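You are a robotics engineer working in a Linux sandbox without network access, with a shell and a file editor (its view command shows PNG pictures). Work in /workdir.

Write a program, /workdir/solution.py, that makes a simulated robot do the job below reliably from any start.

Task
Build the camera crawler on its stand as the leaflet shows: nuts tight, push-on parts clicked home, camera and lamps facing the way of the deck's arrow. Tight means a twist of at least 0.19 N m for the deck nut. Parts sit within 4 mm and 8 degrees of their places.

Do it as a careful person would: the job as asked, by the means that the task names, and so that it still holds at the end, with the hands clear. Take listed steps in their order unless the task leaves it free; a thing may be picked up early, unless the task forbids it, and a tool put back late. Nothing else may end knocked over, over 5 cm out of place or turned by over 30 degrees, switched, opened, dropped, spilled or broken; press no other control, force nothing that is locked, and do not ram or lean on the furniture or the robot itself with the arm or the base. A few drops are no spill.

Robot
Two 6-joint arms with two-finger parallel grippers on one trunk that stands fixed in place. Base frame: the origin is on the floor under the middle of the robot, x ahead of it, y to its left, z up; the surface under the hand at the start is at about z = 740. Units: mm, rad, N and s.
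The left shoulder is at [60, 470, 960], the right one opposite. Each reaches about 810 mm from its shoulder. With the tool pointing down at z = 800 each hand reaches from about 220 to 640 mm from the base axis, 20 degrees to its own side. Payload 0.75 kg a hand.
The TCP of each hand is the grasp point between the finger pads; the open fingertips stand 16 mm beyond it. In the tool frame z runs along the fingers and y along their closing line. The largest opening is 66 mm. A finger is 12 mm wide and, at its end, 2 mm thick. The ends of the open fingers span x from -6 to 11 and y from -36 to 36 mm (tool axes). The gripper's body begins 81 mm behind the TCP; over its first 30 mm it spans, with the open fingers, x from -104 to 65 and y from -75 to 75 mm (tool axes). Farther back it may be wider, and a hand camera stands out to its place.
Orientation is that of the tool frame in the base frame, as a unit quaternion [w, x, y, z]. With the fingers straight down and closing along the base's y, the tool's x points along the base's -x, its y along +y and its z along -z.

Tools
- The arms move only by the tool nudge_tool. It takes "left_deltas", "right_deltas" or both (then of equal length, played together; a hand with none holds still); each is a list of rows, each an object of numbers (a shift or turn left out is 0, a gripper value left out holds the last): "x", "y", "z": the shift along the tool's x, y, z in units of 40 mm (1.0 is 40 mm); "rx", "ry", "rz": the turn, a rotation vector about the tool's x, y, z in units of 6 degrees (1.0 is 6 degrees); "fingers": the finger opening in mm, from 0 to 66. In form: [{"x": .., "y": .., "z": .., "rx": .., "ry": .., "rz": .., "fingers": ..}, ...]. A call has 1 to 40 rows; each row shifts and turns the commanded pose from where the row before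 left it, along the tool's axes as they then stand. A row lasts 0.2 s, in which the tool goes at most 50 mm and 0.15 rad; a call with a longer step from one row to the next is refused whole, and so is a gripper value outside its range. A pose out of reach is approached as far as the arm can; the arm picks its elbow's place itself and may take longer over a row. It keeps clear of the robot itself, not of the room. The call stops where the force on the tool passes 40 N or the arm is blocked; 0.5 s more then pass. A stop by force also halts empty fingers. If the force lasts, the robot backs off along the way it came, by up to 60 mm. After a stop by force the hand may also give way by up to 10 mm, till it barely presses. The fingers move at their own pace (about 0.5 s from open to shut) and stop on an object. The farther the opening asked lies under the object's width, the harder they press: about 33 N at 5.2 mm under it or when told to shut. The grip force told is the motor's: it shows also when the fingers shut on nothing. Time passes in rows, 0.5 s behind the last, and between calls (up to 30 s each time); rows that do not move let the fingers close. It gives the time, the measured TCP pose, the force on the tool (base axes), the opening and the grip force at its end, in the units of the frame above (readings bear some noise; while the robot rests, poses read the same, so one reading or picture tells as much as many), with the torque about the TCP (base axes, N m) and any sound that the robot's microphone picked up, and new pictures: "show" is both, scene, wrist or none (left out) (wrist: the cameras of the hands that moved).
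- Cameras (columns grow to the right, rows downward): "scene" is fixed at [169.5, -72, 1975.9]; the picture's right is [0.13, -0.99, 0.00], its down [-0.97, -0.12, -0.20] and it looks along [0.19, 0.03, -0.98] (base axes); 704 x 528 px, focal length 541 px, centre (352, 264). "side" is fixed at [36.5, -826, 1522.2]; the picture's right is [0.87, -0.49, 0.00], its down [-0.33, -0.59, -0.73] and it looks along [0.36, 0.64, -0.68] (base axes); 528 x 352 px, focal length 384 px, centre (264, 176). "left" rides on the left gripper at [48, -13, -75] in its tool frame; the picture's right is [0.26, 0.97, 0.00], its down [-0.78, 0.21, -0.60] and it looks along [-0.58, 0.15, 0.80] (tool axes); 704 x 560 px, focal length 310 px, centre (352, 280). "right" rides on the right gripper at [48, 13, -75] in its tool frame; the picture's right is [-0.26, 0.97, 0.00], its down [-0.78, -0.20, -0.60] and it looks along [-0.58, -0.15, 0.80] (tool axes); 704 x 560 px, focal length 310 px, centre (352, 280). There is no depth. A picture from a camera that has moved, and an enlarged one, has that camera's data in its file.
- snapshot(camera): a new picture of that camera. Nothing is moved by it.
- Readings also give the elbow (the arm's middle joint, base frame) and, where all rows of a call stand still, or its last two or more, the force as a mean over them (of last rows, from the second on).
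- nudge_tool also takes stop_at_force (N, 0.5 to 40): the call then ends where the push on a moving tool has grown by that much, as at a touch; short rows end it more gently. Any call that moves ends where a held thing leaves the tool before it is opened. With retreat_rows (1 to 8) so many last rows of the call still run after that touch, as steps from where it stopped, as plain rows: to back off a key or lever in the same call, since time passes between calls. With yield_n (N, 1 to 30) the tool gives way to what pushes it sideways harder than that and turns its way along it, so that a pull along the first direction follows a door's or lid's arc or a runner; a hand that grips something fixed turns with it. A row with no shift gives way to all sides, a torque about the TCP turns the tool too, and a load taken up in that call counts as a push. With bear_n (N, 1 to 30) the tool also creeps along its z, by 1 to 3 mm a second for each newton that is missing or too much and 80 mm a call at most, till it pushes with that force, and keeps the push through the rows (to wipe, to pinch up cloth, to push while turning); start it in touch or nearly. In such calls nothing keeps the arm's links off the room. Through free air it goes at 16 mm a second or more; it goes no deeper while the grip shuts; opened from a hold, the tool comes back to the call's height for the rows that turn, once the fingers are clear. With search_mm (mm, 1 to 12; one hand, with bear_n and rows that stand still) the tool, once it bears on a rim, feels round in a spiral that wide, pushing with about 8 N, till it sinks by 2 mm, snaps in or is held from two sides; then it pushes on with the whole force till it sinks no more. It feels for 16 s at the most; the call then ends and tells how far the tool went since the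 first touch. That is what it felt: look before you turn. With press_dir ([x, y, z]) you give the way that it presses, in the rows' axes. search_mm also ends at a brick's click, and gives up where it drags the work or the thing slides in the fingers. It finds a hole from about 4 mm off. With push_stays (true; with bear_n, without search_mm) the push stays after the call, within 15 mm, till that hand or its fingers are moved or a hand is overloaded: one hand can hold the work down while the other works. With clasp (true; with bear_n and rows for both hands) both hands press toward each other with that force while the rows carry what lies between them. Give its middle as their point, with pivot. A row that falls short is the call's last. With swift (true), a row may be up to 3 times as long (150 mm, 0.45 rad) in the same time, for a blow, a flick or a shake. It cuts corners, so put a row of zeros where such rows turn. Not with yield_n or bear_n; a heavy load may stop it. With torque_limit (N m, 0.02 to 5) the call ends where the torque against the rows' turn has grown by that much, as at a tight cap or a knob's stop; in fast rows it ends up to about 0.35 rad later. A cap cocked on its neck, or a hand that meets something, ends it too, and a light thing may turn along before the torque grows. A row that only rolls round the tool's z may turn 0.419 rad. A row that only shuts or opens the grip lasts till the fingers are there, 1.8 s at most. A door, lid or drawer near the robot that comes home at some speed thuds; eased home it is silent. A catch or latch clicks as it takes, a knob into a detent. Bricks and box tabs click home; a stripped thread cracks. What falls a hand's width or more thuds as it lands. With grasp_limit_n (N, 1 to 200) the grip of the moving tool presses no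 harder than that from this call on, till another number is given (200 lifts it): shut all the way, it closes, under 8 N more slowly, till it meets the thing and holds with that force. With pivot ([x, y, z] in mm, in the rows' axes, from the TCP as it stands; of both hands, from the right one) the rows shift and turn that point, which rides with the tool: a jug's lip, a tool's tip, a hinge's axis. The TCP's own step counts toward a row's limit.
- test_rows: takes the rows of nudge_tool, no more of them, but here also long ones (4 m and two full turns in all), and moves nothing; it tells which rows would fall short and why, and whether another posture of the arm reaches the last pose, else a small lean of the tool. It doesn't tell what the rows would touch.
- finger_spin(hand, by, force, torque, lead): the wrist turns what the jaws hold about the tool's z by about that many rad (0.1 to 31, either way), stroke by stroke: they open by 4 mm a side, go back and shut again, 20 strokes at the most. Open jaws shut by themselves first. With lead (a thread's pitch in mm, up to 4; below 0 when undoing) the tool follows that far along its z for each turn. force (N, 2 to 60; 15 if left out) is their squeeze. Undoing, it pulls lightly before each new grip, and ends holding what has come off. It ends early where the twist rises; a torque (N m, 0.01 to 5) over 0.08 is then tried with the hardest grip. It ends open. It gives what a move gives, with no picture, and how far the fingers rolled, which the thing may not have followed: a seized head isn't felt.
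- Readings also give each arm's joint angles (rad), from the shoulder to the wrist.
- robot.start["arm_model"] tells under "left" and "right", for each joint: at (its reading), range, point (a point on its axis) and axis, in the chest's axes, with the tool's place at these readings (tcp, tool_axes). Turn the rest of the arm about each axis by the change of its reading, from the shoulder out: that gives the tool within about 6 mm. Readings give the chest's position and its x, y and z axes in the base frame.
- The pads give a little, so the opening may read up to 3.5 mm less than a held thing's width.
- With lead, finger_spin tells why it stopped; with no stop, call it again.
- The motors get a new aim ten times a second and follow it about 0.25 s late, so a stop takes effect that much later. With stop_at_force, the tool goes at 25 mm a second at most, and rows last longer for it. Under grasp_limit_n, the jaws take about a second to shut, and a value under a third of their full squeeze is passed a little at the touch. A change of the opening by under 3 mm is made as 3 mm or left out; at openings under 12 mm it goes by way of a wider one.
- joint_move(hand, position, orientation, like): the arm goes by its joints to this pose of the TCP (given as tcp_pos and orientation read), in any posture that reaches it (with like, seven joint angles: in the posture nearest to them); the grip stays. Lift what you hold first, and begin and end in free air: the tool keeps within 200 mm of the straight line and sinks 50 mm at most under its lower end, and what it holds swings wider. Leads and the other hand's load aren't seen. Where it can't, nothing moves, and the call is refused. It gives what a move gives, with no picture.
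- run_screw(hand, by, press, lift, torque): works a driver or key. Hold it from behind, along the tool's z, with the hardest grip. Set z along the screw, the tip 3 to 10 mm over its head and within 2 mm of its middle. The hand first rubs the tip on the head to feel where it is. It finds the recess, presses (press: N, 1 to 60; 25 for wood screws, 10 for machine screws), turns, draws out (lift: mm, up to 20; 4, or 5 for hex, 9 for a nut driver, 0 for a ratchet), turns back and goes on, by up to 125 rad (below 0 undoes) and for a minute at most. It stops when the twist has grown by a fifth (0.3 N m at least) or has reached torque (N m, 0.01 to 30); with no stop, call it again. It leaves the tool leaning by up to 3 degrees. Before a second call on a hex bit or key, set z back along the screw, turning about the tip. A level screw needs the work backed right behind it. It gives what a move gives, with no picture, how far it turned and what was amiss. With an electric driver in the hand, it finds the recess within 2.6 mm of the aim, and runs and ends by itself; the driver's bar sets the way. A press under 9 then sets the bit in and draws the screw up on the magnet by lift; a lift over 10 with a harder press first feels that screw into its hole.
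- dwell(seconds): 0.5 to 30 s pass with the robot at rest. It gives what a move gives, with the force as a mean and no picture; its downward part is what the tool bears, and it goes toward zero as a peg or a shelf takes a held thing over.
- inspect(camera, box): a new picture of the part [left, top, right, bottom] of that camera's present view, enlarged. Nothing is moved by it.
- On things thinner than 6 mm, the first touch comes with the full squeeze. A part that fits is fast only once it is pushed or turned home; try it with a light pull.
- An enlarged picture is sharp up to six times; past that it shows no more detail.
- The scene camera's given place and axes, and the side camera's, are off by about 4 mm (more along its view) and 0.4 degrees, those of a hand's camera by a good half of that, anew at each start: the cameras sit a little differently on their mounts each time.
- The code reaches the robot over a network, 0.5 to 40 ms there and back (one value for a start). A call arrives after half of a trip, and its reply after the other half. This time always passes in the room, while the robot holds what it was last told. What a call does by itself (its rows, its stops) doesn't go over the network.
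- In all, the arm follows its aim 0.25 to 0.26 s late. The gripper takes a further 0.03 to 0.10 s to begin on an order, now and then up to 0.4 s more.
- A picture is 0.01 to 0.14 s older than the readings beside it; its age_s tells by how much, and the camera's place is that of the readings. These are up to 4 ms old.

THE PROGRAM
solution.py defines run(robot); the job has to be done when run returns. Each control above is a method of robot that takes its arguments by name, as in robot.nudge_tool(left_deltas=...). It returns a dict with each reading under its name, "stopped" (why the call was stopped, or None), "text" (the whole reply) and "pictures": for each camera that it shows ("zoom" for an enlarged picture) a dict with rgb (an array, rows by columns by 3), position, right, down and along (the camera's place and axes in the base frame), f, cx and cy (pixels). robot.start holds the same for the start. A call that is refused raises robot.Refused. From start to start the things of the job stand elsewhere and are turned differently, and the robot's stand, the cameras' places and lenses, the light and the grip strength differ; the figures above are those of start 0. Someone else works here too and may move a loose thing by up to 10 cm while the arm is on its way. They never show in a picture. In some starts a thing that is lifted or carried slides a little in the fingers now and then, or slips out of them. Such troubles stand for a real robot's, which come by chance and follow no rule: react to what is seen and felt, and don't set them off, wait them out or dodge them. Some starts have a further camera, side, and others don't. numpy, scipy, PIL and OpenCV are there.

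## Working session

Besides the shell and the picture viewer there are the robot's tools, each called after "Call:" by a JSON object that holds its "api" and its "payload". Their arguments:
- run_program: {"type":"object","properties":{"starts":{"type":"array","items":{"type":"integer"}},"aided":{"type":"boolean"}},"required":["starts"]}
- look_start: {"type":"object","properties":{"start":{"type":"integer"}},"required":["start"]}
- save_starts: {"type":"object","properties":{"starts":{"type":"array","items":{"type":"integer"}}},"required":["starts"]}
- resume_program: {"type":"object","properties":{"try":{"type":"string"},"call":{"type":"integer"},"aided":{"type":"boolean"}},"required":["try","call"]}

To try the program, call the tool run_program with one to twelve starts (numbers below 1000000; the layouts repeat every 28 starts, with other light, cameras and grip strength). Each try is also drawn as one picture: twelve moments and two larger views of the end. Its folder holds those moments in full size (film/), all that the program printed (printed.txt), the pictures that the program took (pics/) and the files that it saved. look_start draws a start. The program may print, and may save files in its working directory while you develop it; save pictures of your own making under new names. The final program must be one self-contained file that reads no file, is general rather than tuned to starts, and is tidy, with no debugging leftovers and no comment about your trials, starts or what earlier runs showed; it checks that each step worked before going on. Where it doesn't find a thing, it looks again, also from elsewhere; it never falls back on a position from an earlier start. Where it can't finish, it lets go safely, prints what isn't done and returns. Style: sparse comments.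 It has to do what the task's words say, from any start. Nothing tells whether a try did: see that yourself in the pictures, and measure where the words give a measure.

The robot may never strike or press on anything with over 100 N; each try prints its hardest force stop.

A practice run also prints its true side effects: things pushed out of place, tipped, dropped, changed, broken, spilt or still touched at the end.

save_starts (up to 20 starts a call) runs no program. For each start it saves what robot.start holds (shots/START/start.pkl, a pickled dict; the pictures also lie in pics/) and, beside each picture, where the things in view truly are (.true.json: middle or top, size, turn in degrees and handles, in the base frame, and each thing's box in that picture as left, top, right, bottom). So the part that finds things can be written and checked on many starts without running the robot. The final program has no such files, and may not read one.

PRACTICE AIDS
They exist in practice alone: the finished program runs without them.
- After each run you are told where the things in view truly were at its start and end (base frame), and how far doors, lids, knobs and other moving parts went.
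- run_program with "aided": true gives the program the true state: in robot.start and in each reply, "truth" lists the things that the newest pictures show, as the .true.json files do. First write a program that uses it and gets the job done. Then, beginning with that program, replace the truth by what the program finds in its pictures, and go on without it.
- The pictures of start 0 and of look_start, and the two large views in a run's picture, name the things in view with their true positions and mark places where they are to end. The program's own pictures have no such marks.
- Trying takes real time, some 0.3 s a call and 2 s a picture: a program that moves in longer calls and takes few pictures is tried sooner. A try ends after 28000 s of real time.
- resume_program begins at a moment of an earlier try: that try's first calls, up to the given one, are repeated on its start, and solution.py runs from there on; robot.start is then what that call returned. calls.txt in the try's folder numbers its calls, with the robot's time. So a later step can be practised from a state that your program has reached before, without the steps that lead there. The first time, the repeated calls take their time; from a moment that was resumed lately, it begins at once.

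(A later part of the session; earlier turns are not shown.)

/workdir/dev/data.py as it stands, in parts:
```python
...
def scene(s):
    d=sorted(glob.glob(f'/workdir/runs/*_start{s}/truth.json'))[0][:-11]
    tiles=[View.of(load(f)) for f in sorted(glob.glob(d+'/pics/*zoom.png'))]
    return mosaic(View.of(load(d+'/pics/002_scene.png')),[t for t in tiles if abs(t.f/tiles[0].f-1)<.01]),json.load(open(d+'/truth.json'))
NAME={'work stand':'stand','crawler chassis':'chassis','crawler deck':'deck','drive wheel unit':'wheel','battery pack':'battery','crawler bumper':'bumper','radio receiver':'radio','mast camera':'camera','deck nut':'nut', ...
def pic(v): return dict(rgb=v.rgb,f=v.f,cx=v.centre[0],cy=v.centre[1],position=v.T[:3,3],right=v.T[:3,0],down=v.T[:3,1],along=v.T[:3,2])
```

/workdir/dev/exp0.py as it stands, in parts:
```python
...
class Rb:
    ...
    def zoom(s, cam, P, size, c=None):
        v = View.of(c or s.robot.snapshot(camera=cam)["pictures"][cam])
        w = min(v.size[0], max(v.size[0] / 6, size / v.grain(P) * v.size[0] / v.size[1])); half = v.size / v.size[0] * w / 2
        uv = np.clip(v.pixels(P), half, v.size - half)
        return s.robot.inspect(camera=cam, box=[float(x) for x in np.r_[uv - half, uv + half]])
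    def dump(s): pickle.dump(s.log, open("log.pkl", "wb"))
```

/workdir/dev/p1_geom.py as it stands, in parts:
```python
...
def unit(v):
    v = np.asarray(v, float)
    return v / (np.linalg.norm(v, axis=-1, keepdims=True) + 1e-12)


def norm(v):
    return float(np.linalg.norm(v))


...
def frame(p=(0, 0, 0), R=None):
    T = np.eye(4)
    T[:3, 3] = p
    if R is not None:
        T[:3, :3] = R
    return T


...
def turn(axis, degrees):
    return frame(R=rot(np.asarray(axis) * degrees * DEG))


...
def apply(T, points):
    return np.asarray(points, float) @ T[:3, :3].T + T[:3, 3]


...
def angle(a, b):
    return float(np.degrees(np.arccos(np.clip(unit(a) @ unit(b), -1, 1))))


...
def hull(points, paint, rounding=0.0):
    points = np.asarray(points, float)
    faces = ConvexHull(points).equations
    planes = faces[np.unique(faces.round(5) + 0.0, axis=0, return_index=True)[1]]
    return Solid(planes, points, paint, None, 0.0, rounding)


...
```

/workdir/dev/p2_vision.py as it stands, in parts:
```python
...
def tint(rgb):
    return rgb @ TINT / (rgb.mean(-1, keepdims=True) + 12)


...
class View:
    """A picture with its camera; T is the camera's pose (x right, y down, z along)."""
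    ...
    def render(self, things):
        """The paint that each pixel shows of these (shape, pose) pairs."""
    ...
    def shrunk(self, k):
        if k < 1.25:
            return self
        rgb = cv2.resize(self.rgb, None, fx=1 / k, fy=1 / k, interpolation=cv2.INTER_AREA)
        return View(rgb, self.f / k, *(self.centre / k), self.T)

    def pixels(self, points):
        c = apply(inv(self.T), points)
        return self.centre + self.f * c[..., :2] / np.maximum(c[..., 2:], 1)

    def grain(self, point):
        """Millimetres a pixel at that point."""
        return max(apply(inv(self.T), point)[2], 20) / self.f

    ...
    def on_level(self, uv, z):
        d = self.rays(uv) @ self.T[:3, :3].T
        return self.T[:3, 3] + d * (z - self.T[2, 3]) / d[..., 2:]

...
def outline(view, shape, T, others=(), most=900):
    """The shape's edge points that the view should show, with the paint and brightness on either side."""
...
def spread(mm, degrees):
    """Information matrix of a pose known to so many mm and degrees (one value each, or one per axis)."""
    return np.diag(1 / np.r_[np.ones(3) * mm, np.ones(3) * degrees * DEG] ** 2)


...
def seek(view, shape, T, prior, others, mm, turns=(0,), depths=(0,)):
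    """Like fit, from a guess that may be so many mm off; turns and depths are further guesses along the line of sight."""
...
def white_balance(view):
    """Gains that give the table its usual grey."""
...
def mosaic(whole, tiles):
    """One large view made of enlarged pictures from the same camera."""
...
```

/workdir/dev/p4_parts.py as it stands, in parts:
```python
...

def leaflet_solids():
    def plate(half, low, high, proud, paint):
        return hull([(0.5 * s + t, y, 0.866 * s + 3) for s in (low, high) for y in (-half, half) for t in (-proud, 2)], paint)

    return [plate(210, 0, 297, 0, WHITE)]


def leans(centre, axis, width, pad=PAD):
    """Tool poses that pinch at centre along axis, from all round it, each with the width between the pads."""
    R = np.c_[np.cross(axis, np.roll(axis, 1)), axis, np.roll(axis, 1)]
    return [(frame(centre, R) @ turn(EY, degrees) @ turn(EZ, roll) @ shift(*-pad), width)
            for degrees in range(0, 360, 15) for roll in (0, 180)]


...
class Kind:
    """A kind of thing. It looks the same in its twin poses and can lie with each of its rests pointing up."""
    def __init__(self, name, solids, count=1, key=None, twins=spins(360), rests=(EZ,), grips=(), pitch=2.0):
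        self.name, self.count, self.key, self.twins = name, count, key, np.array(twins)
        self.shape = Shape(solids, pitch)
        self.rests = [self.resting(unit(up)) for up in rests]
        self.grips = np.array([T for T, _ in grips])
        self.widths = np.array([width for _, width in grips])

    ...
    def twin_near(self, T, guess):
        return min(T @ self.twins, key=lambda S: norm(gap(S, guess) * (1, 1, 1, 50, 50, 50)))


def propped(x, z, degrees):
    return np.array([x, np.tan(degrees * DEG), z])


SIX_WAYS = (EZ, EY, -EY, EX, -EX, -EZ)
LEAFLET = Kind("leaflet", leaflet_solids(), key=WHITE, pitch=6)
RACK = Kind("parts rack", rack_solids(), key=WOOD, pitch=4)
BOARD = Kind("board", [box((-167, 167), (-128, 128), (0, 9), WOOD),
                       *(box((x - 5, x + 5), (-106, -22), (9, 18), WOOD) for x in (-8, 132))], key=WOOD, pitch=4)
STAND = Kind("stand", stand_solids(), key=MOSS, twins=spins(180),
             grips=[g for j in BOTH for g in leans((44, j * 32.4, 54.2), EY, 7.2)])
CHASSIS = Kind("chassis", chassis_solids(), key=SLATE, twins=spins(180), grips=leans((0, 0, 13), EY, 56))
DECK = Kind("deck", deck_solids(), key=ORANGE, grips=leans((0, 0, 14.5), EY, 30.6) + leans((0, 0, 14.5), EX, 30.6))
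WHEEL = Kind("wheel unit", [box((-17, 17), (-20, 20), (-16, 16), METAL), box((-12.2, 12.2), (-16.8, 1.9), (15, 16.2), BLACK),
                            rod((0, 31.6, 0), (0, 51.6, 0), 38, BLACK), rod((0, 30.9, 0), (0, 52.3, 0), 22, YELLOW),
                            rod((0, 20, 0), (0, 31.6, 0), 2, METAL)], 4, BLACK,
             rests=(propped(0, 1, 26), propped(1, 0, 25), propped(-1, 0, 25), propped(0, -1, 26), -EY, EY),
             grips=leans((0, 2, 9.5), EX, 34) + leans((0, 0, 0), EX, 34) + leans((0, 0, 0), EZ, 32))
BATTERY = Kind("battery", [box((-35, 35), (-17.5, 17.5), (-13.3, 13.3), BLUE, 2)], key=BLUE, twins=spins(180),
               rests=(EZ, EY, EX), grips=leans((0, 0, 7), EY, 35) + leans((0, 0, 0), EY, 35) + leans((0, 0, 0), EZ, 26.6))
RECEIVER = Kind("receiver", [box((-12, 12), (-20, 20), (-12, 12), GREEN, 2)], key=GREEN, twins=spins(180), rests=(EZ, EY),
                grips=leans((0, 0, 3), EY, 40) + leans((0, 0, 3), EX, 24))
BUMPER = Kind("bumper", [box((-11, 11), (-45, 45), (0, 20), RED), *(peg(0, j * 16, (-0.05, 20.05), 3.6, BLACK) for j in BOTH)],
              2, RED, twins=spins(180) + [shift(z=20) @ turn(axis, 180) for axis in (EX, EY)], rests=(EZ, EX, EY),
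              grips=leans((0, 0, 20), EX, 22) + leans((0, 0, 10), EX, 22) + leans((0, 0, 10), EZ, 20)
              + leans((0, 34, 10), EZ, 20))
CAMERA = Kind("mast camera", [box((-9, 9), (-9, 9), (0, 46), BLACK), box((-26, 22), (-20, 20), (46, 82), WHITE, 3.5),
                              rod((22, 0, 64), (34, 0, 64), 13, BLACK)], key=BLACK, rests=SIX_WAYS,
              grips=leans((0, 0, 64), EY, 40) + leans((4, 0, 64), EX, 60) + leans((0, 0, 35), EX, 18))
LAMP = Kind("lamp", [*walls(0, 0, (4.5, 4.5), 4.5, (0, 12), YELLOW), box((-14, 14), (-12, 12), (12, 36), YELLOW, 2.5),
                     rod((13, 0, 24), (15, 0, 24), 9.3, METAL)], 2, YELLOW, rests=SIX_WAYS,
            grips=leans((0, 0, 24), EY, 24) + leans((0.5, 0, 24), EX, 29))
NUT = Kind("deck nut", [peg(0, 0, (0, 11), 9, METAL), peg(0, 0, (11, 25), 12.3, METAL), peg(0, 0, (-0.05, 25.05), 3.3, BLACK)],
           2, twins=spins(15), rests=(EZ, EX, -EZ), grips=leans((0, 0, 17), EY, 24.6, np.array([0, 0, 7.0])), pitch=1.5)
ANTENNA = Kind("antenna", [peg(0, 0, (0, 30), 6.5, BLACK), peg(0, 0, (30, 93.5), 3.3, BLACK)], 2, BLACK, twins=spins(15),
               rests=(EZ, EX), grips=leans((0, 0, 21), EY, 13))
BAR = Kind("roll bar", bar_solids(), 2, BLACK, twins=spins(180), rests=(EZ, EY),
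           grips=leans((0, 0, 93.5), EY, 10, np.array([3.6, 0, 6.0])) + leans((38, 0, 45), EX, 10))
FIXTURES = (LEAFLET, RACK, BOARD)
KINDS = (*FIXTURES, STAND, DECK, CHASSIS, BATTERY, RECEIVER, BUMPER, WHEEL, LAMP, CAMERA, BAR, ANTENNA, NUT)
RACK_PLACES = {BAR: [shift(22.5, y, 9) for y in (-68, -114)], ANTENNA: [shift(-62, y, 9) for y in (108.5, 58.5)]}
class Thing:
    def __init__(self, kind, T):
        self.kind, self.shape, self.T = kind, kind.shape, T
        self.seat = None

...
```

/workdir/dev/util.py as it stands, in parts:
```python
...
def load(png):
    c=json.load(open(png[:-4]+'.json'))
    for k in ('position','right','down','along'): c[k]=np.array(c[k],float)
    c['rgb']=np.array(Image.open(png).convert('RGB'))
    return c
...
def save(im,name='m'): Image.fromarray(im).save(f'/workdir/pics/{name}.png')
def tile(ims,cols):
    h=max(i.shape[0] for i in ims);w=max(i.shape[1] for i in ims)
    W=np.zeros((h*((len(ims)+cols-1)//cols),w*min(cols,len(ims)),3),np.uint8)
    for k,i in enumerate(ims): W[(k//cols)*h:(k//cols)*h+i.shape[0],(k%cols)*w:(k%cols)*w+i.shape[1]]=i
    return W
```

```bash
cd /workdir/dev; python3 - <<'E'
s=open('p4_parts.py').read()
a=s.index('def leaflet_solids'); b=s.index('def leans')
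s=s[:a]+s[b:]
s=s.replace('''LEAFLET = Kind("leaflet", leaflet_solids(), key=WHITE, pitch=6)''','''LEAFLET = Kind("leaflet", [hull([(x + t, y, z) for x, z in ((0, 3), (149, 260)) for y in (-210, 210) for t in (0, 3)], WHITE)],
               key=WHITE, pitch=6)''')
open('p4_parts.py','w').write(s)
E
cat > p6_find.py <<'E'


# ---------------------------------------------------------------- finding things

AREA_LO, AREA_HI = np.array([190, -720]), np.array([900, 940])
HUE = np.array([0.1, 0.17, 0.15, 0.09, 0.05, 0.13, 0.055, 0.05, 0.09, 0.04, 0.07])
LIGHT = np.array([(70, 175), (35, 125), (45, 190), (50, 170), (45, 135), (60, 185), (75, 195), (32, 105), (8, 66),
                  (178, 255), (60, 255)])


def relief(shape, T):
    """The corner cell and the heights of the shape's top on a 1 mm grid."""
    corners = apply(T, shape.corners.reshape(-1, 3))
    lo, hi = np.floor(corners.min(0)[:2]).astype(int), np.ceil(corners.max(0)[:2]).astype(int) + 1
    heights = np.full(hi - lo, TABLE, np.float32)
    for s, box_corners in zip(shape.solids, corners.reshape(-1, 8, 3)):
        a, b = np.floor(box_corners.min(0)[:2]).astype(int), np.ceil(box_corners.max(0)[:2]).astype(int) + 1
        x, y = np.mgrid[a[0]:b[0], a[1]:b[1]]
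        eye, down = apply(inv(T), np.stack([x, y, np.full(x.shape, 2000)], -1)), -T[2, :3]
        slope = s.planes[:, :3] @ down + 1e-9
        t = -(eye @ s.planes[:, :3].T + s.planes[:, 3]) / slope
        enter, leave = t[..., slope < 0].max(-1, initial=0), t[..., slope > 0].min(-1, initial=1e6)
        if s.axis:
            w = unit(s.axis[1] - s.axis[0])
            o, e = np.cross(eye - s.axis[0], w), np.cross(down, w) + 1e-6
            disc = (o @ e) ** 2 - e @ e * ((o * o).sum(-1) - s.radius ** 2)
            root = np.sqrt(np.maximum(disc, 0))
            enter, leave = np.maximum(enter, (-o @ e - root) / (e @ e)), np.minimum(leave, (root - o @ e) / (e @ e))
        patch = heights[a[0] - lo[0]:b[0] - lo[0], a[1] - lo[1]:b[1] - lo[1]]
        np.maximum(patch, np.where(enter < leave, 2000 - enter, 0), out=patch)
    return lo, heights


class Terrain:
    """The heights of things on the table, on a 1 mm grid."""

    def __init__(self, things):
        self.heights = np.full(AREA_HI - AREA_LO, TABLE, np.float32)
        self.wider = {0: self.heights}
        for thing in things:
            if thing.relief is None or not np.allclose(thing.relief[0], thing.T, atol=2e-3):
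                thing.relief = thing.T, *relief(thing.shape, thing.T)
            corner, heights = thing.relief[1] - AREA_LO, thing.relief[2]
            a, b = np.maximum(corner, 0), np.minimum(corner + heights.shape, self.heights.shape)
            if (b > a).all():
                patch, (i, j), (k, m) = self.heights[a[0]:b[0], a[1]:b[1]], a - corner, b - corner
                np.maximum(patch, heights[i:k, j:m], out=patch)

    def under(self, points, margin=0):
        if margin not in self.wider:
            disc = cv2.getStructuringElement(cv2.MORPH_ELLIPSE, (2 * margin + 1,) * 2)
            self.wider[margin] = cv2.dilate(self.heights, disc)
        return lookup(self.wider[margin], points)

    def room(self, points, margin=0):
        """How high the lowest of the points stands over what lies within the margin of it."""
        return (points[..., 2] - self.under(points, margin)).min(-1)


def lookup(grid, points):
    cell = np.clip((points[..., :2] - AREA_LO + 0.5).astype(int), 0, np.array(grid.shape) - 1)
    return grid[cell[..., 0], cell[..., 1]]


def paint_odds(rgb):
    """For each pixel, the log odds of each paint against the bare ground, and how much it looks like the table."""
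    rgb = rgb.astype(np.float32)
    hue, light = tint(rgb), np.log(rgb.mean(-1) + 1)

    def like(centre, width, lo, hi):
        off = ((hue - centre) ** 2).sum(-1) / width ** 2 + (light - np.clip(light, np.log(lo), np.log(hi))) ** 2 / 0.01
        return (1 + off / 6) ** -4

    table = like(tint(TABLE_GREY), 0.035, 112, 176)
    likes = [like(TINTS[p], HUE[p], *LIGHT[p]) for p in range(len(HUE))]
    ground = table + likes[WOOD] + 0.25 * like(tint(TABLE_GREY), 0.04, 80, 120)
    odds = [np.log((a + 0.04) / ((table if p == WOOD else ground) + 0.04)) for p, a in enumerate(likes)]
    return np.clip(np.dstack(odds), -2, 2.5).astype(np.float32), table


Find = namedtuple("Find", "merit T")


class Finder:
    """Finds things in a white-balanced view, given those that are known already."""

    def __init__(self, view, known):
        self.view, self.known = view, []
        self.small = view.shrunk(1.8 / view.grain(view.on_level(view.size / 2, TABLE)))
        self.odds, table = paint_odds(self.small.rgb)
        v, u = np.indices(table.shape) + 0.5
        ground = self.small.on_level(np.dstack([u, v]), TABLE)[..., :2]
        self.bare = ((table > 0.12) & ((ground > AREA_LO) & (ground < AREA_HI)).all(-1)).astype(np.uint8)
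        labels, stats = cv2.connectedComponentsWithStats(cv2.morphologyEx(self.bare, cv2.MORPH_OPEN, np.ones((5, 5))))[1:3]
        large = (stats[:, 4] > 0.15 * stats[1:, 4].max(initial=1))[labels] & (labels > 0)
        self.top = np.zeros_like(self.bare)
        if large.any():
            cv2.fillConvexPoly(self.top, cv2.convexHull(cv2.findNonZero(large.astype(np.uint8))), 1)
        self.open = cv2.dilate(self.top, np.ones((9, 9))) > 0
        self.rims = cv2.erode(self.top, np.ones((5, 5))) == 0
        for thing in known:
            self.accept(thing)

    def accept(self, thing):
        self.known.append(thing)
        covered = (self.small.render([(thing.shape, thing.T)]) != ANY).astype(np.uint8)
        if thing.kind in (RACK, BOARD):
            self.odds[covered > 0, WOOD] = 0
            line = outline(self.small, thing.shape, thing.T)
            u, v = self.small.pixels(apply(thing.T, line.points)).astype(int).T
            covered[:] = 0
            covered[v, u] = 1
        else:
            self.open &= cv2.dilate(covered, np.ones((3, 3))) == 0
        self.rims |= cv2.dilate(covered, np.ones((5, 5))) > 0

    def seeds(self, kind, most):
        """The likeliest pixels for that kind, by its key paint or else by contrast."""
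        grey = np.log(self.small.rgb.mean(2, dtype=np.float32) + 10)
        if kind.key is None:
            signal = np.abs(grey - cv2.GaussianBlur(grey, (0, 0), 3)) * ~self.rims
        else:
            signal = np.maximum(self.odds[..., kind.key], 0)
        size = {WHEEL: 7, CAMERA: 5, BAR: 3, ANTENNA: 3}.get(kind, kind.shape.reach / 6)
        signal = cv2.GaussianBlur(signal * self.open, (0, 0), size)
        found, first = [], signal.max()
        while len(found) < most and signal.max() > 0.25 * first:
            found.append(cv2.minMaxLoc(signal)[3])
            cv2.circle(signal, found[-1], int(3.2 * size), 0, -1)
        return np.array(found).reshape(-1, 2) + 0.5

    def support(self, kind, T):
        """From 0 to 1: how well the paints are where this pose puts them."""
        paints = self.small.render([(kind.shape, T)])
        v, u = np.nonzero(paints != ANY)
        return float((self.odds[v, u, paints[v, u]] * self.open[v, u]).sum()) * self.small.grain(T[:3, 3]) ** 2

    def guesses(self, kind, seed):
        """Poses near the seed, best first, from matching the kind's silhouettes in paint."""
        reach, middle = kind.shape.reach, self.small.on_level(seed, TABLE + 15)
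        k = max(1, round(min(reach / 16, 9) / self.small.grain(middle)))
        r = int(1.15 * reach / self.small.grain(middle) / k) + 1
        paints = np.unique(kind.shape.paint)
        corner = seed.astype(int) - 2 * r * k
        v, u = (np.clip(corner[i] + np.arange(4 * r * k), 0, self.small.size[i] - 1) for i in (1, 0))
        window = self.odds[np.ix_(v, u, paints)] * self.open[np.ix_(v, u)][..., None]
        window = window.reshape(4 * r, k, 4 * r, k, -1).mean((1, 3))
        lens = View(np.zeros((2 * r, 2 * r, 3)), self.small.f / k, *((self.small.centre - corner) / k - r), self.small.T)
        yaws = range(-24, 25, 6) if kind in FIXTURES else range(0, 360, 15)
        found = []
        for n, rest in enumerate(kind.rests):
            ground = self.small.on_level(seed, TABLE + 4 + apply(rest, kind.shape.middle)[2]) * (1, 1, 0) + (0, 0, TABLE + 4)
            tried = []
            for yaw in yaws:
                T = frame(ground) @ turn(EZ, yaw) @ rest
                if tried and (np.abs((T @ kind.twins)[:, None, :3, :3] - tried).max((2, 3)) < 0.02).any():
                    continue
                tried.append(T[:3, :3])
                mask = (lens.render([(kind.shape, T)])[..., None] == paints).astype(np.float32)
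                _, best, _, at = cv2.minMaxLoc(cv2.matchTemplate(window, mask, cv2.TM_CCORR))
                c = apply(T, kind.shape.middle)
                found.append(Find(best * (1 - 0.01 * n), frame(lens.on_level(lens.pixels(c) + at - r, c[2]) - c) @ T))
        return sorted(found, key=lambda f: -f.merit)

    def lay(self, kind, T, terrain):
        """The pose slid along the line of sight till it lies on the terrain."""
        for _ in range(2):
            sight, points = apply(T, kind.shape.middle) - self.view.T[:3, 3], apply(T, kind.shape.skin)
            sunk = np.percentile(terrain.under(points) - points[:, 2], 98) if kind not in FIXTURES else TABLE - T[2, 3]
            T = frame(sight * sunk / sight[2]) @ T
        return T

    def refine(self, kind, T, mm):
        others = [(t.shape, t.T) for t in self.known if t.kind not in FIXTURES and norm(t.middle - T[:3, 3]) < 250]
        flat = kind in (*FIXTURES, STAND)
        prior = spread((15, 15, 0.1), (0.05, 0.05, 8)) if flat else spread((10, 10, 2), 3 if kind.key is None else 9)
        return seek(self.view.shrunk(kind.shape.reach / 150 / self.view.grain(T[:3, 3])), kind.shape, T, prior, others, mm)

    def candidates(self, kind, count, terrain):
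        """Fitted poses with their merits."""
        if kind.key is None:
            starts = []
            for seed in self.seeds(kind, count + 6):
                ground = self.small.on_level(seed, TABLE + 20) - (0, 0, 20)
                starts.append([frame(ground) @ kind.rests[0]])
            return [Find(F.score, F.T) for (T,) in starts for F in [self.refine(kind, self.lay(kind, T, terrain), 12)]]
        pools = [self.guesses(kind, seed) for seed in self.seeds(kind, count + (0 if kind in FIXTURES else 3))]
        pools = [p for p in pools if p[0].merit > 0.45 * max(q[0].merit for q in pools)]
        found = []
        for pool in pools:
            tried = []
            for merit, T in pool:
                if merit < 0.8 * pool[0].merit or len(tried) > 5 - 4 * (len(kind.rests) == 1 and kind is not DECK):
                    break
                if all(norm(gap(kind.twin_near(T, S), S) * (1, 1, 1, 50, 50, 50)) > 20 for S in tried):
                    tried.append(T)
                    F = self.refine(kind, self.lay(kind, T, terrain), 5 + kind.shape.reach / 12)
                    found.append(Find(F.score * self.support(kind, F.T), F.T))
        return found

    def find(self, kind, count):
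        """Up to count new things of that kind."""
        terrain, things = Terrain([t for t in self.known if t.kind in FIXTURES]), []
        pool = self.candidates(kind, count, terrain)
        for merit, T in sorted(pool, key=lambda f: -f.merit):
            thing = Thing(kind, T)
            if len(things) < count and all(norm(thing.middle - t.middle) > 0.6 * kind.shape.reach for t in things):
                thing.merit = merit
                things.append(thing)
        for thing in things:
            self.accept(thing)
        return things
E
sed -i 's/        self.seat = None/        self.seat = self.relief = None/' p4_parts.py
cat > lib.py <<'E'
from util import *
import time,pickle,sys
def use(*ps):
    for p in ps: f=glob.glob(f'/workdir/dev/p{p}_*.py')[0]; exec(compile(open(f).read(),f,'exec'),globals())
use(*sorted(os.path.basename(f)[1] for f in glob.glob('/workdir/dev/p[1-9]_*.py')))
NAME={'work stand':STAND,'crawler chassis':CHASSIS,'crawler deck':DECK,'drive wheel unit':WHEEL,'battery pack':BATTERY,'crawler bumper':BUMPER,'radio receiver':RECEIVER,'mast camera':CAMERA,'deck nut':NUT,'roll bar':BAR}
def scene(s):
    d=sorted(glob.glob(f'/workdir/runs/*_start{s}/truth.json'))[0][:-11]; w=load(d+'/pics/002_scene.png'); g=white_balance(View.of(w))
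    tiles=[View.of(load(f)) for f in sorted(glob.glob(d+'/pics/*zoom.png'))]
    return mosaic(View.of(w,g),[t for t in tiles if abs(t.f/tiles[0].f-1)<.01]),json.load(open(d+'/truth.json'))
def pic(v): return dict(rgb=v.rgb,f=v.f,cx=v.centre[0],cy=v.centre[1],position=v.T[:3,3],right=v.T[:3,0],down=v.T[:3,1],along=v.T[:3,2])
def draw(view,shape,T,others=(),pad=14,size=300,text=None):
    line=outline(view,shape,T,others,3000); uv=view.pixels(apply(T,line.points))
    if not len(uv): return np.zeros((10,10,3),np.uint8)
    lo=np.maximum(uv.min(0)-pad,0).astype(int); hi=np.minimum(uv.max(0)+pad,view.size).astype(int); k=size/max(hi-lo)
    im=cv2.resize(view.rgb[lo[1]:hi[1],lo[0]:hi[0]],None,fx=k,fy=k,interpolation=cv2.INTER_CUBIC)
    im=(255*(np.arange(256)/255)**0.8).astype(np.uint8)[im]
    for p in (uv-lo)*k-0.5: cv2.circle(im,tuple((p*16).astype(int)),10,(255,0,255),-1,cv2.LINE_AA,4)
    if text: cv2.putText(im,text,(2,12),0,.42,(0,0,255),1)
    return im
E
cat > t17.py <<'E'
from lib import *
ims=[]
for s in map(int,sys.argv[1:]):
    v,tr=scene(s); t0=time.time(); f=Finder(v,[]); tt=[('init',round(time.time()-t0,1))]
    for k in KINDS:
        t0=time.time(); th=f.find(k,k.count); tt.append((k.name[:5],round(time.time()-t0,1)))
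        ims+=[draw(v,k.shape,t.T,size=200,text=f'{s} {t.merit:.2f}') for t in th]
    print(tt)
save(tile(ims,8))
E
python3 t17.py 0 14
```

```text
[('init', 0.5), ('leafl', 0.3), ('parts', 0.2), ('board', 0.3), ('stand', 0.2), ('deck', 0.5), ('chass', 0.4), ('batte', 0.9), ('recei', 0.3), ('bumpe', 0.6), ('wheel', 3.9), ('lamp', 1.9), ('mast ', 1.2), ('roll ', 0.5), ('anten', 0.4), ('deck ', 0.3)]
[('init', 0.4), ('leafl', 0.3), ('parts', 0.2), ('board', 0.2), ('stand', 0.2), ('deck', 0.5), ('chass', 0.4), ('batte', 0.6), ('recei', 0.2), ('bumpe', 0.6), ('wheel', 3.9), ('lamp', 1.5), ('mast ', 1.3), ('roll ', 0.8), ('anten', 0.2), ('deck ', 0.3)]
```

View /workdir/pics/m.png

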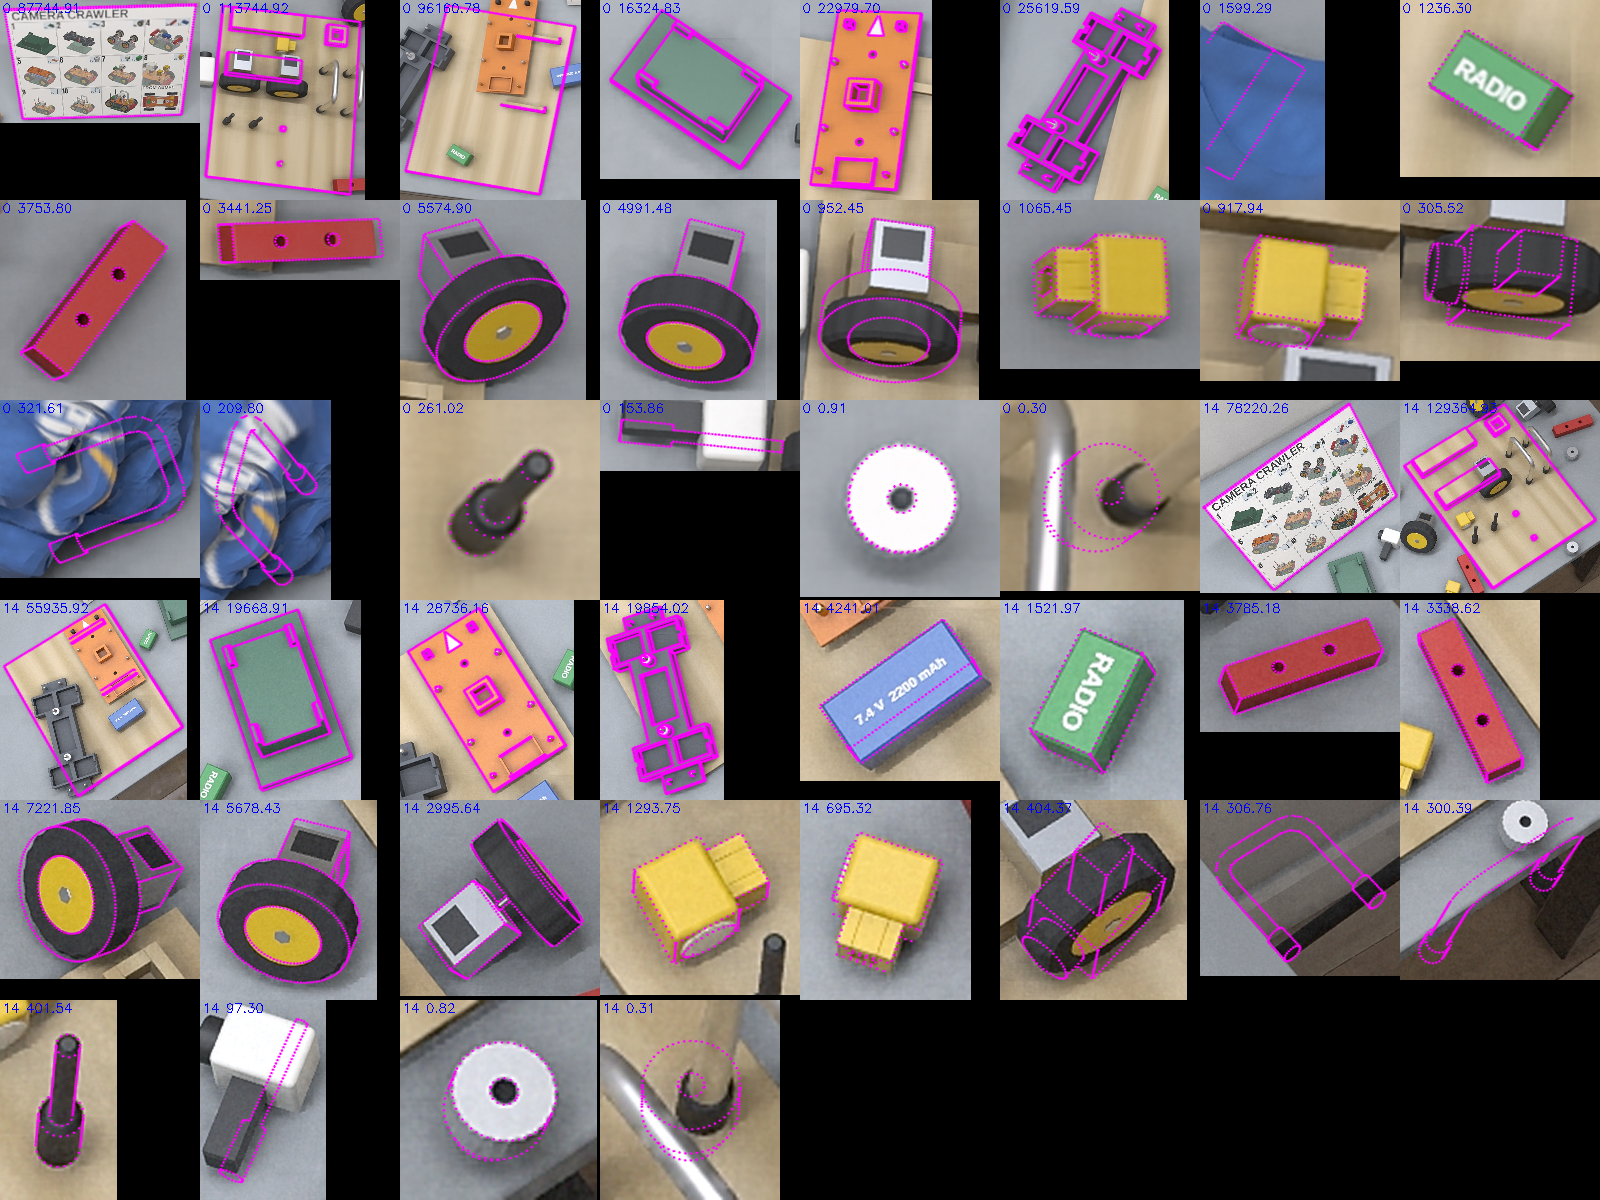

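```bash
cd /workdir/dev; cat > t18.py <<'E'
from lib import *
ims=[]
for s in map(int,sys.argv[1:]):
    v,tr=scene(s); f=Finder(v,[]); im=f.small.rgb.copy()
    im[cv2.Canny(f.top*255,50,100)>0]=(255,0,0); im[cv2.Canny(f.open.astype(np.uint8)*255,50,100)>0]=(0,255,0); im[f.bare>0,2]=255
    ims.append(cv2.resize(im,(530,398),interpolation=cv2.INTER_AREA))
save(tile(ims,3))
E
python3 t18.py 0 1 5 7 8 11 14 19 22
```

```text
(no output)
```

View /workdir/pics/m.png

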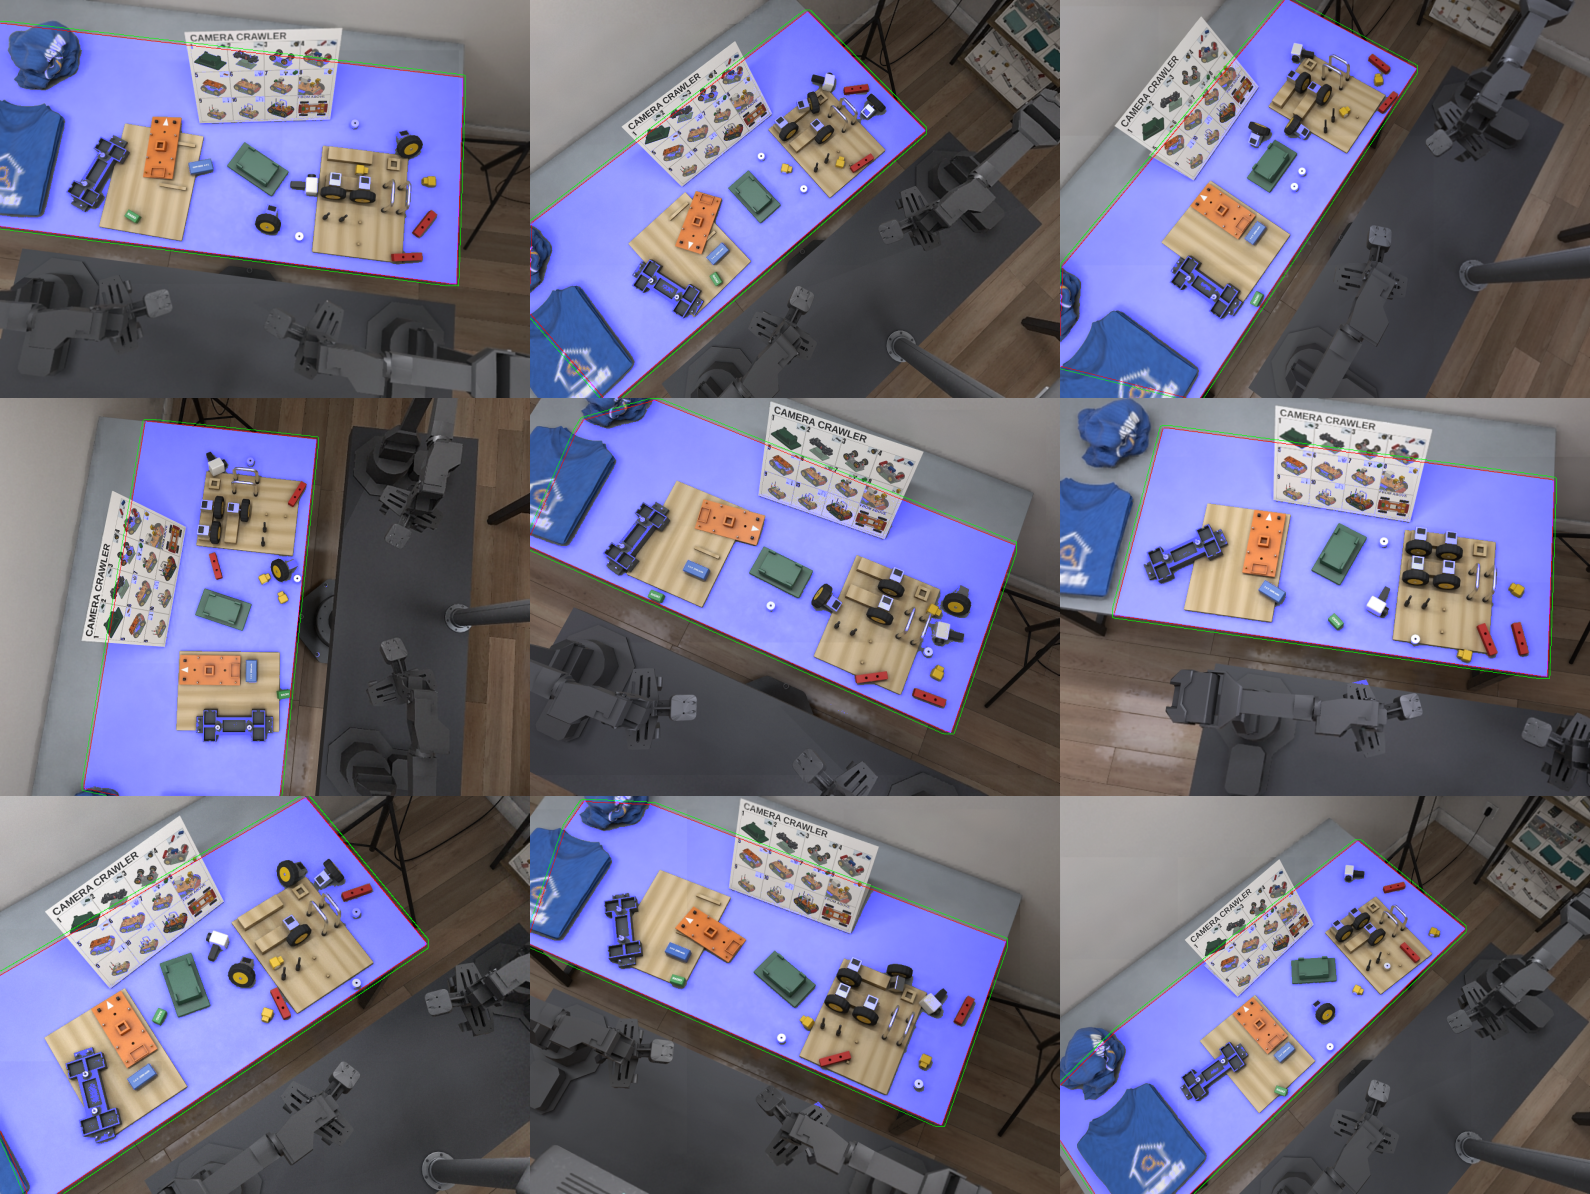

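```bash
cd /workdir/dev; python3 - <<'E'
s=open('p4_parts.py').read()
s=s.replace("rests=(propped(0, 1, 26), propped(1, 0, 25)","rests=(propped(0, 1, 26), EZ, propped(1, 0, 25)")
open('p4_parts.py','w').write(s)
s=open('p6_find.py').read()
s=s.replace('''        self.open = cv2.dilate(self.top, np.ones((9, 9))) > 0
        self.rims = cv2.erode(self.top, np.ones((5, 5))) == 0
''','''        self.open = cv2.dilate(self.top, np.ones((25, 25))) > 0
        self.rims = cv2.erode(self.top, np.ones((5, 5))) == 0
        self.odds[self.rims, WOOD:] = 0
        blue = cv2.morphologyEx((self.odds[..., BLUE] > 1).astype(np.uint8), cv2.MORPH_CLOSE, np.ones((7, 7)))
        for contour in cv2.findContours(blue, cv2.RETR_EXTERNAL, cv2.CHAIN_APPROX_SIMPLE)[0]:
            if cv2.contourArea(contour) * 1.8 ** 2 > 6500:
                cloth = cv2.dilate(cv2.fillConvexPoly(0 * blue, cv2.convexHull(contour), 1), np.ones((7, 7))) > 0
                self.open[cloth] = self.top[cloth] = 0
''')
a=s.index('    def candidates'); 
s=s[:a]+'''    def shortlist(self, kind, count):
        """Rough poses that are worth fitting."""
        if kind.key is None:
            places = [frame(self.small.on_level(seed, TABLE + 20) - (0, 0, 20)) for seed in self.seeds(kind, count + 4)]
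            return [T @ turn(EZ, yaw) @ rest for T in places
                    for rest, yaws in zip(kind.rests, ((0,), range(0, 360, 45), (0,))) for yaw in yaws]
        pools = [self.guesses(kind, seed) for seed in self.seeds(kind, count + (0 if kind in FIXTURES else 3))]
        poses = []
        for pool in pools:
            picked = []
            for merit, T in pool:
                if merit < max(0.75 * pool[0].merit, 0.35 * max(p[0].merit for p in pools)) or len(picked) > len(kind.rests):
                    break
                if all(norm(gap(kind.twin_near(T, S), S) * (1, 1, 1, 50, 50, 50)) > 20 for S in picked):
                    picked.append(T)
            poses += picked
        return poses

    def take(self, kind, count, poses, mm):
        """Fit the poses and accept up to count of them."""
        pool, things = [], []
        for T in poses:
            F = self.refine(kind, T, mm)
            if F.score > (0.15 if kind in FIXTURES else 0.33 if kind.key else 0.45):
                usual = 1 + 0.15 * (angle(F.T[2, :3], kind.rests[0][2, :3]) < 35)
                pool.append(Find(usual * F.score * (1 if kind.key is None else self.support(kind, F.T)), F.T))
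        for merit, T in sorted(pool, key=lambda f: -f.merit):
            thing = Thing(kind, T)
            if len(things) < count and merit > 0 and all(norm(thing.middle - t.middle) > kind.girth for t in things):
                things.append(thing)
                thing.merit = merit
        for thing in things:
            self.accept(thing)
        return things

    def find(self, kind, count):
        """Up to count new things of that kind."""
        fixtures = [t for t in self.known if t.kind in FIXTURES]
        places = [t.T @ T for t in fixtures if t.kind is RACK for T in RACK_PLACES.get(kind, ())]
        places = [T for T in places if all(t.kind is not kind or norm(t.T[:3, 3] - T[:3, 3]) > 15 for t in self.known)]
        things = self.take(kind, count, places, 5)
        if len(things) < count:
            terrain = Terrain(fixtures)
            poses = [self.lay(kind, T, terrain) for T in self.shortlist(kind, count - len(things))]
            things += self.take(kind, count - len(things), poses, 10 + kind.shape.reach / 15)
        return things
'''
s=s.replace('''        if kind.key is None:
            signal = np.abs''','''        if kind.key is None:
            signal = np.abs''').replace("0.33 if kind.key else 0.45","0.45 if kind.key is None else 0.3")
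s=s.replace('''        return np.array(found).reshape(-1, 2) + 0.5
''','''        return np.array(found).reshape(-1, 2) + 0.5
''')
s=s.replace('''        pools = [self.guesses(kind, seed) for seed in self.seeds(kind, count + (0 if kind in FIXTURES else 3))]
''','''        seeds = self.seeds(kind, count + (kind is RACK if kind in FIXTURES else 3))
        if kind is RACK:
            seeds = sorted(seeds, key=lambda seed: self.small.on_level(seed, TABLE)[1])[:1]
        pools = [self.guesses(kind, seed) for seed in seeds]
''')
open('p6_find.py','w').write(s)
s=open('p4_parts.py').read()
s=s.replace('''        self.rests = [''','''        self.girth = 0.9 * np.ptp(self.shape.skin, axis=0).min() + 8
        self.rests = [''')
open('p4_parts.py','w').write(s)
E
cat > t17.py <<'E'
from lib import *
ims=[]; bad=[]
for s in map(int,sys.argv[2:]):
    v,tr=scene(s); t0=time.time(); f=Finder(v,[]); out=[]
    for k in KINDS:
        th=f.find(k,k.count)
        if len(th)<k.count: out.append(f'MISSING {k.name}')
    dt=time.time()-t0
    pickle.dump([(KINDS.index(t.kind),t.T) for t in f.known],open(f'/tmp/found{s}.pkl','wb'))
    m=[(t,min([x for x in f.known if x.kind is NAME[t['name']]] or f.known,key=lambda x:norm(x.middle-t['centre']))) for t in tr]
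    off=np.median([x.middle-t['centre'] for t,x in m],0)*(1,1,0)
    for t,x in m:
        d=x.middle-t['centre']-off; tl=angle(x.T[:3,2],EZ)
        if norm(d)>7 or abs(tl-t['tilt'])>8: out.append(f"{x.kind.name} d{d.round()} tilt {tl:.0f}/{t['tilt']}"); bad.append(draw(v,x.shape,x.T,size=200,text=f'{s} {x.merit:.2f}'))
    ims+=[draw(v,x.shape,x.T,size=110,pad=5,text=f'{s}') for x in f.known if x.kind in (LAMP,)]
    print(s,f'{dt:.0f}s',off[:2].round(),out,flush=True)
pickle.dump((ims,bad),open(f'/tmp/ims{sys.argv[1]}.pkl','wb'))
E
cat > t17.sh <<'E'
export OMP_NUM_THREADS=1 OPENBLAS_NUM_THREADS=1
python3 t17.py a $(seq 0 13) > /tmp/a.txt 2>&1 & python3 t17.py b $(seq 14 27) > /tmp/b.txt 2>&1; wait; cat /tmp/a.txt /tmp/b.txt
python3 -c "
from util import *; import pickle
a,b=[pickle.load(open(f'/tmp/ims{x}.pkl','rb')) for x in 'ab']; save(tile(a[0]+b[0],12),'m2'); save(tile((a[1]+b[1])[:48],8))"
E
bash t17.sh
```

```text
0 14s [-7.  9.] ['wheel unit d[-1.  2.  1.] tilt 8/0', 'wheel unit d[ 2. -1.  1.] tilt 91/26', 'roll bar d[  1. -45.  -1.] tilt 0/0']
1 13s [6. 1.] ['MISSING roll bar', 'wheel unit d[-4.  4.  2.] tilt 90/26', 'battery d[ 7.  2. -0.] tilt 10/0', 'roll bar d[ -3. -46.  -1.] tilt 1/0', 'mast camera d[ 1. -5. -7.] tilt 98/98']
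2 14s [-9.  4.] ['MISSING wheel unit', 'MISSING roll bar', 'MISSING deck nut', 'wheel unit d[90.  1. -1.] tilt 2/0', 'deck d[  2.  -3. -11.] tilt 0/0', 'deck nut d[-44. -46. -37.] tilt 87/0', 'deck nut d[-44.  -0. -37.] tilt 87/0', 'deck nut d[54.  1.  1.] tilt 87/0', 'deck nut d[ 42. 108.  10.] tilt 87/0']
3 14s [-7.  5.] ['MISSING wheel unit', 'wheel unit d[ 0. 88. -1.] tilt 1/0', 'deck d[  3.   0. -10.] tilt 0/0', 'deck nut d[-148. -121.    0.] tilt 1/0']
4 13s [-2.  7.] ['MISSING lamp', 'battery d[-6. -0. -0.] tilt 12/0', 'roll bar d[  0. -44.  -1.] tilt 4/0']
5 15s [ 8. -8.] ['MISSING bumper', 'MISSING roll bar', 'bumper d[ 111. -128.   -1.] tilt 3/0', 'wheel unit d[ 13.  72. -12.] tilt 3/0', 'wheel unit d[ 13. 118. -12.] tilt 3/0']
6 15s [-9.  3.] ['MISSING roll bar', 'battery d[ 3. -3.  0.] tilt 9/0', 'deck d[  3.  -3. -11.] tilt 0/0', 'roll bar d[ -1. -45.  -2.] tilt 1/0']
7 14s [-11.   6.] ['MISSING wheel unit', 'MISSING roll bar', 'MISSING deck nut', 'wheel unit d[-1. 90.  0.] tilt 5/0', 'deck d[ -0.  -0. -11.] tilt 0/0', 'roll bar d[  3. -44.  -2.] tilt 1/0', 'mast camera d[ 1.  8. 10.] tilt 84/78', 'deck nut d[-207.  394.   -1.] tilt 9/0', 'deck nut d[ 1. -4. -1.] tilt 9/0']
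8 15s [ 6. -2.] ['MISSING wheel unit', 'wheel unit d[-90.  -0.   0.] tilt 7/0', 'bumper d[3. 1. 1.] tilt 93/0']
9 13s [-10.   2.] ['MISSING wheel unit', 'wheel unit d[-90.   0.  -2.] tilt 4/0', 'deck d[  4.  -0. -10.] tilt 1/0', 'deck nut d[ 3.  1. -0.] tilt 8/0']
10 13s [2. 5.] ['MISSING deck', 'MISSING lamp', 'MISSING roll bar', 'MISSING deck nut', 'board d[-69.  60. -20.] tilt 0/0', 'wheel unit d[ 13.  75. -14.] tilt 6/0', 'mast camera d[ 94. -54. -40.] tilt 89/0', 'receiver d[-0. -3.  2.] tilt 12/23', 'receiver d[-66.  69.   9.] tilt 12/0', 'wheel unit d[103. -86.  24.] tilt 17/0']
11 14s [ 0. -0.] ['MISSING wheel unit', 'MISSING mast camera', 'MISSING roll bar', 'MISSING deck nut', 'wheel unit d[-90.  -0.  -0.] tilt 7/0', 'wheel unit d[-89.   2.  -1.] tilt 6/0', 'deck d[ 2.  3. -9.] tilt 1/0', 'wheel unit d[ 13.  76. -13.] tilt 6/0', 'lamp d[  8. -87. -45.] tilt 84/0', 'antenna d[  0. -71.  36.] tilt 2/90', 'deck nut d[-19. -71.   8.] tilt 95/0', 'deck nut d[260.  49.  -1.] tilt 95/0']
12 12s [ 5. -5.] ['mast camera d[1. 1. 8.] tilt 78/76']
13 14s [4. 0.] ['MISSING bumper', 'MISSING wheel unit', 'MISSING roll bar', 'MISSING deck nut', 'wheel unit d[-1. 87.  0.] tilt 3/0', 'bumper d[221. -71. -10.] tilt 3/0', 'deck d[ 1.  0. -8.] tilt 2/0', 'roll bar d[31. 84. -1.] tilt 4/0', 'roll bar d[ 31. 130.  -1.] tilt 4/0', 'deck nut d[268. 337.  -0.] tilt 1/0']
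14 13s [1. 4.] ['wheel unit d[-2.  4.  3.] tilt 87/26', 'battery d[ 1. -0.  4.] tilt 89/0', 'deck d[  2.   0. -10.] tilt 1/0', 'roll bar d[  0. -45.  -1.] tilt 1/0']
15 16s [-2. -5.] ['MISSING roll bar', 'wheel unit d[0. 3. 1.] tilt 89/156', 'deck d[  2.   2. -10.] tilt 0/0', 'roll bar d[  9. 218. -10.] tilt 3/0', 'roll bar d[  9. 264. -10.] tilt 3/0']
16 14s [7. 6.] ['MISSING roll bar', 'wheel unit d[-2.  4.  2.] tilt 89/26', 'battery d[ 1. -2.  4.] tilt 91/0', 'roll bar d[  1. -45.  -1.] tilt 1/0']
17 14s [-1. 11.] ['MISSING chassis', 'MISSING deck nut', 'board d[  57. -150.  -29.] tilt 0/5', 'deck d[ 2.  2. -7.] tilt 1/0', 'lamp d[-60.  65.   6.] tilt 4/0', 'antenna d[-51.  -9.  35.] tilt 1/0']
18 14s [5. 9.] ['deck d[ 1.  6. -6.] tilt 3/0']
19 14s [-2.  1.] ['MISSING wheel unit', 'wheel unit d[ 0. 88. -0.] tilt 4/0', 'wheel unit d[-91.   0.  -0.] tilt 4/0', 'wheel unit d[ 3. -0.  2.] tilt 80/61', 'mast camera d[-5. -3.  8.] tilt 87/86', 'deck nut d[ 190. -201.   31.] tilt 90/0']
20 13s [ 8. -1.] ['deck d[ 3.  5. -7.] tilt 2/0', 'deck nut d[1. 1. 0.] tilt 8/0']
21 14s [-9. -1.] ['deck d[ 1.  6. -7.] tilt 1/0']
22 15s [ 1. -6.] ['MISSING bumper', 'MISSING wheel unit', 'MISSING roll bar', 'MISSING deck nut', 'wheel unit d[ 89. -10.  -1.] tilt 2/0', 'battery d[-2.  2.  0.] tilt 9/0', 'bumper d[ 248. -185.  -10.] tilt 3/0', 'deck d[ 3.  0. -8.] tilt 1/0', 'parts rack d[-17.  69. -43.] tilt 0/0', 'parts rack d[-13. 115. -43.] tilt 0/0', 'wheel unit d[119. -71.  17.] tilt 26/0', 'antenna d[39.  7. 35.] tilt 3/0']
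23 15s [-0. -4.] ['roll bar d[  0. -46.  -1.] tilt 0/0']
24 13s [3. 6.] ['wheel unit d[1. 0. 1.] tilt 99/90', 'battery d[-4.  1.  0.] tilt 10/0']
25 15s [15. -5.] ['MISSING roll bar', 'MISSING deck nut', 'battery d[-0.  1.  5.] tilt 94/0', 'wheel unit d[ 13.  72. -13.] tilt 2/0', 'parts rack d[-21. 114. -43.] tilt 0/0', 'deck nut d[ 85. 145.   1.] tilt 1/90']
26 14s [-1. -8.] ['wheel unit d[2. 1. 4.] tilt 88/26', 'battery d[-2.  1.  4.] tilt 88/0', 'deck nut d[-3.  2. -0.] tilt 10/0']
27 15s [ 6. -7.] ['MISSING wheel unit', 'wheel unit d[-3. -0.  3.] tilt 90/26', 'wheel unit d[ 0. 88. -1.] tilt 4/0', 'deck d[ 1.  1. -8.] tilt 1/0']
```

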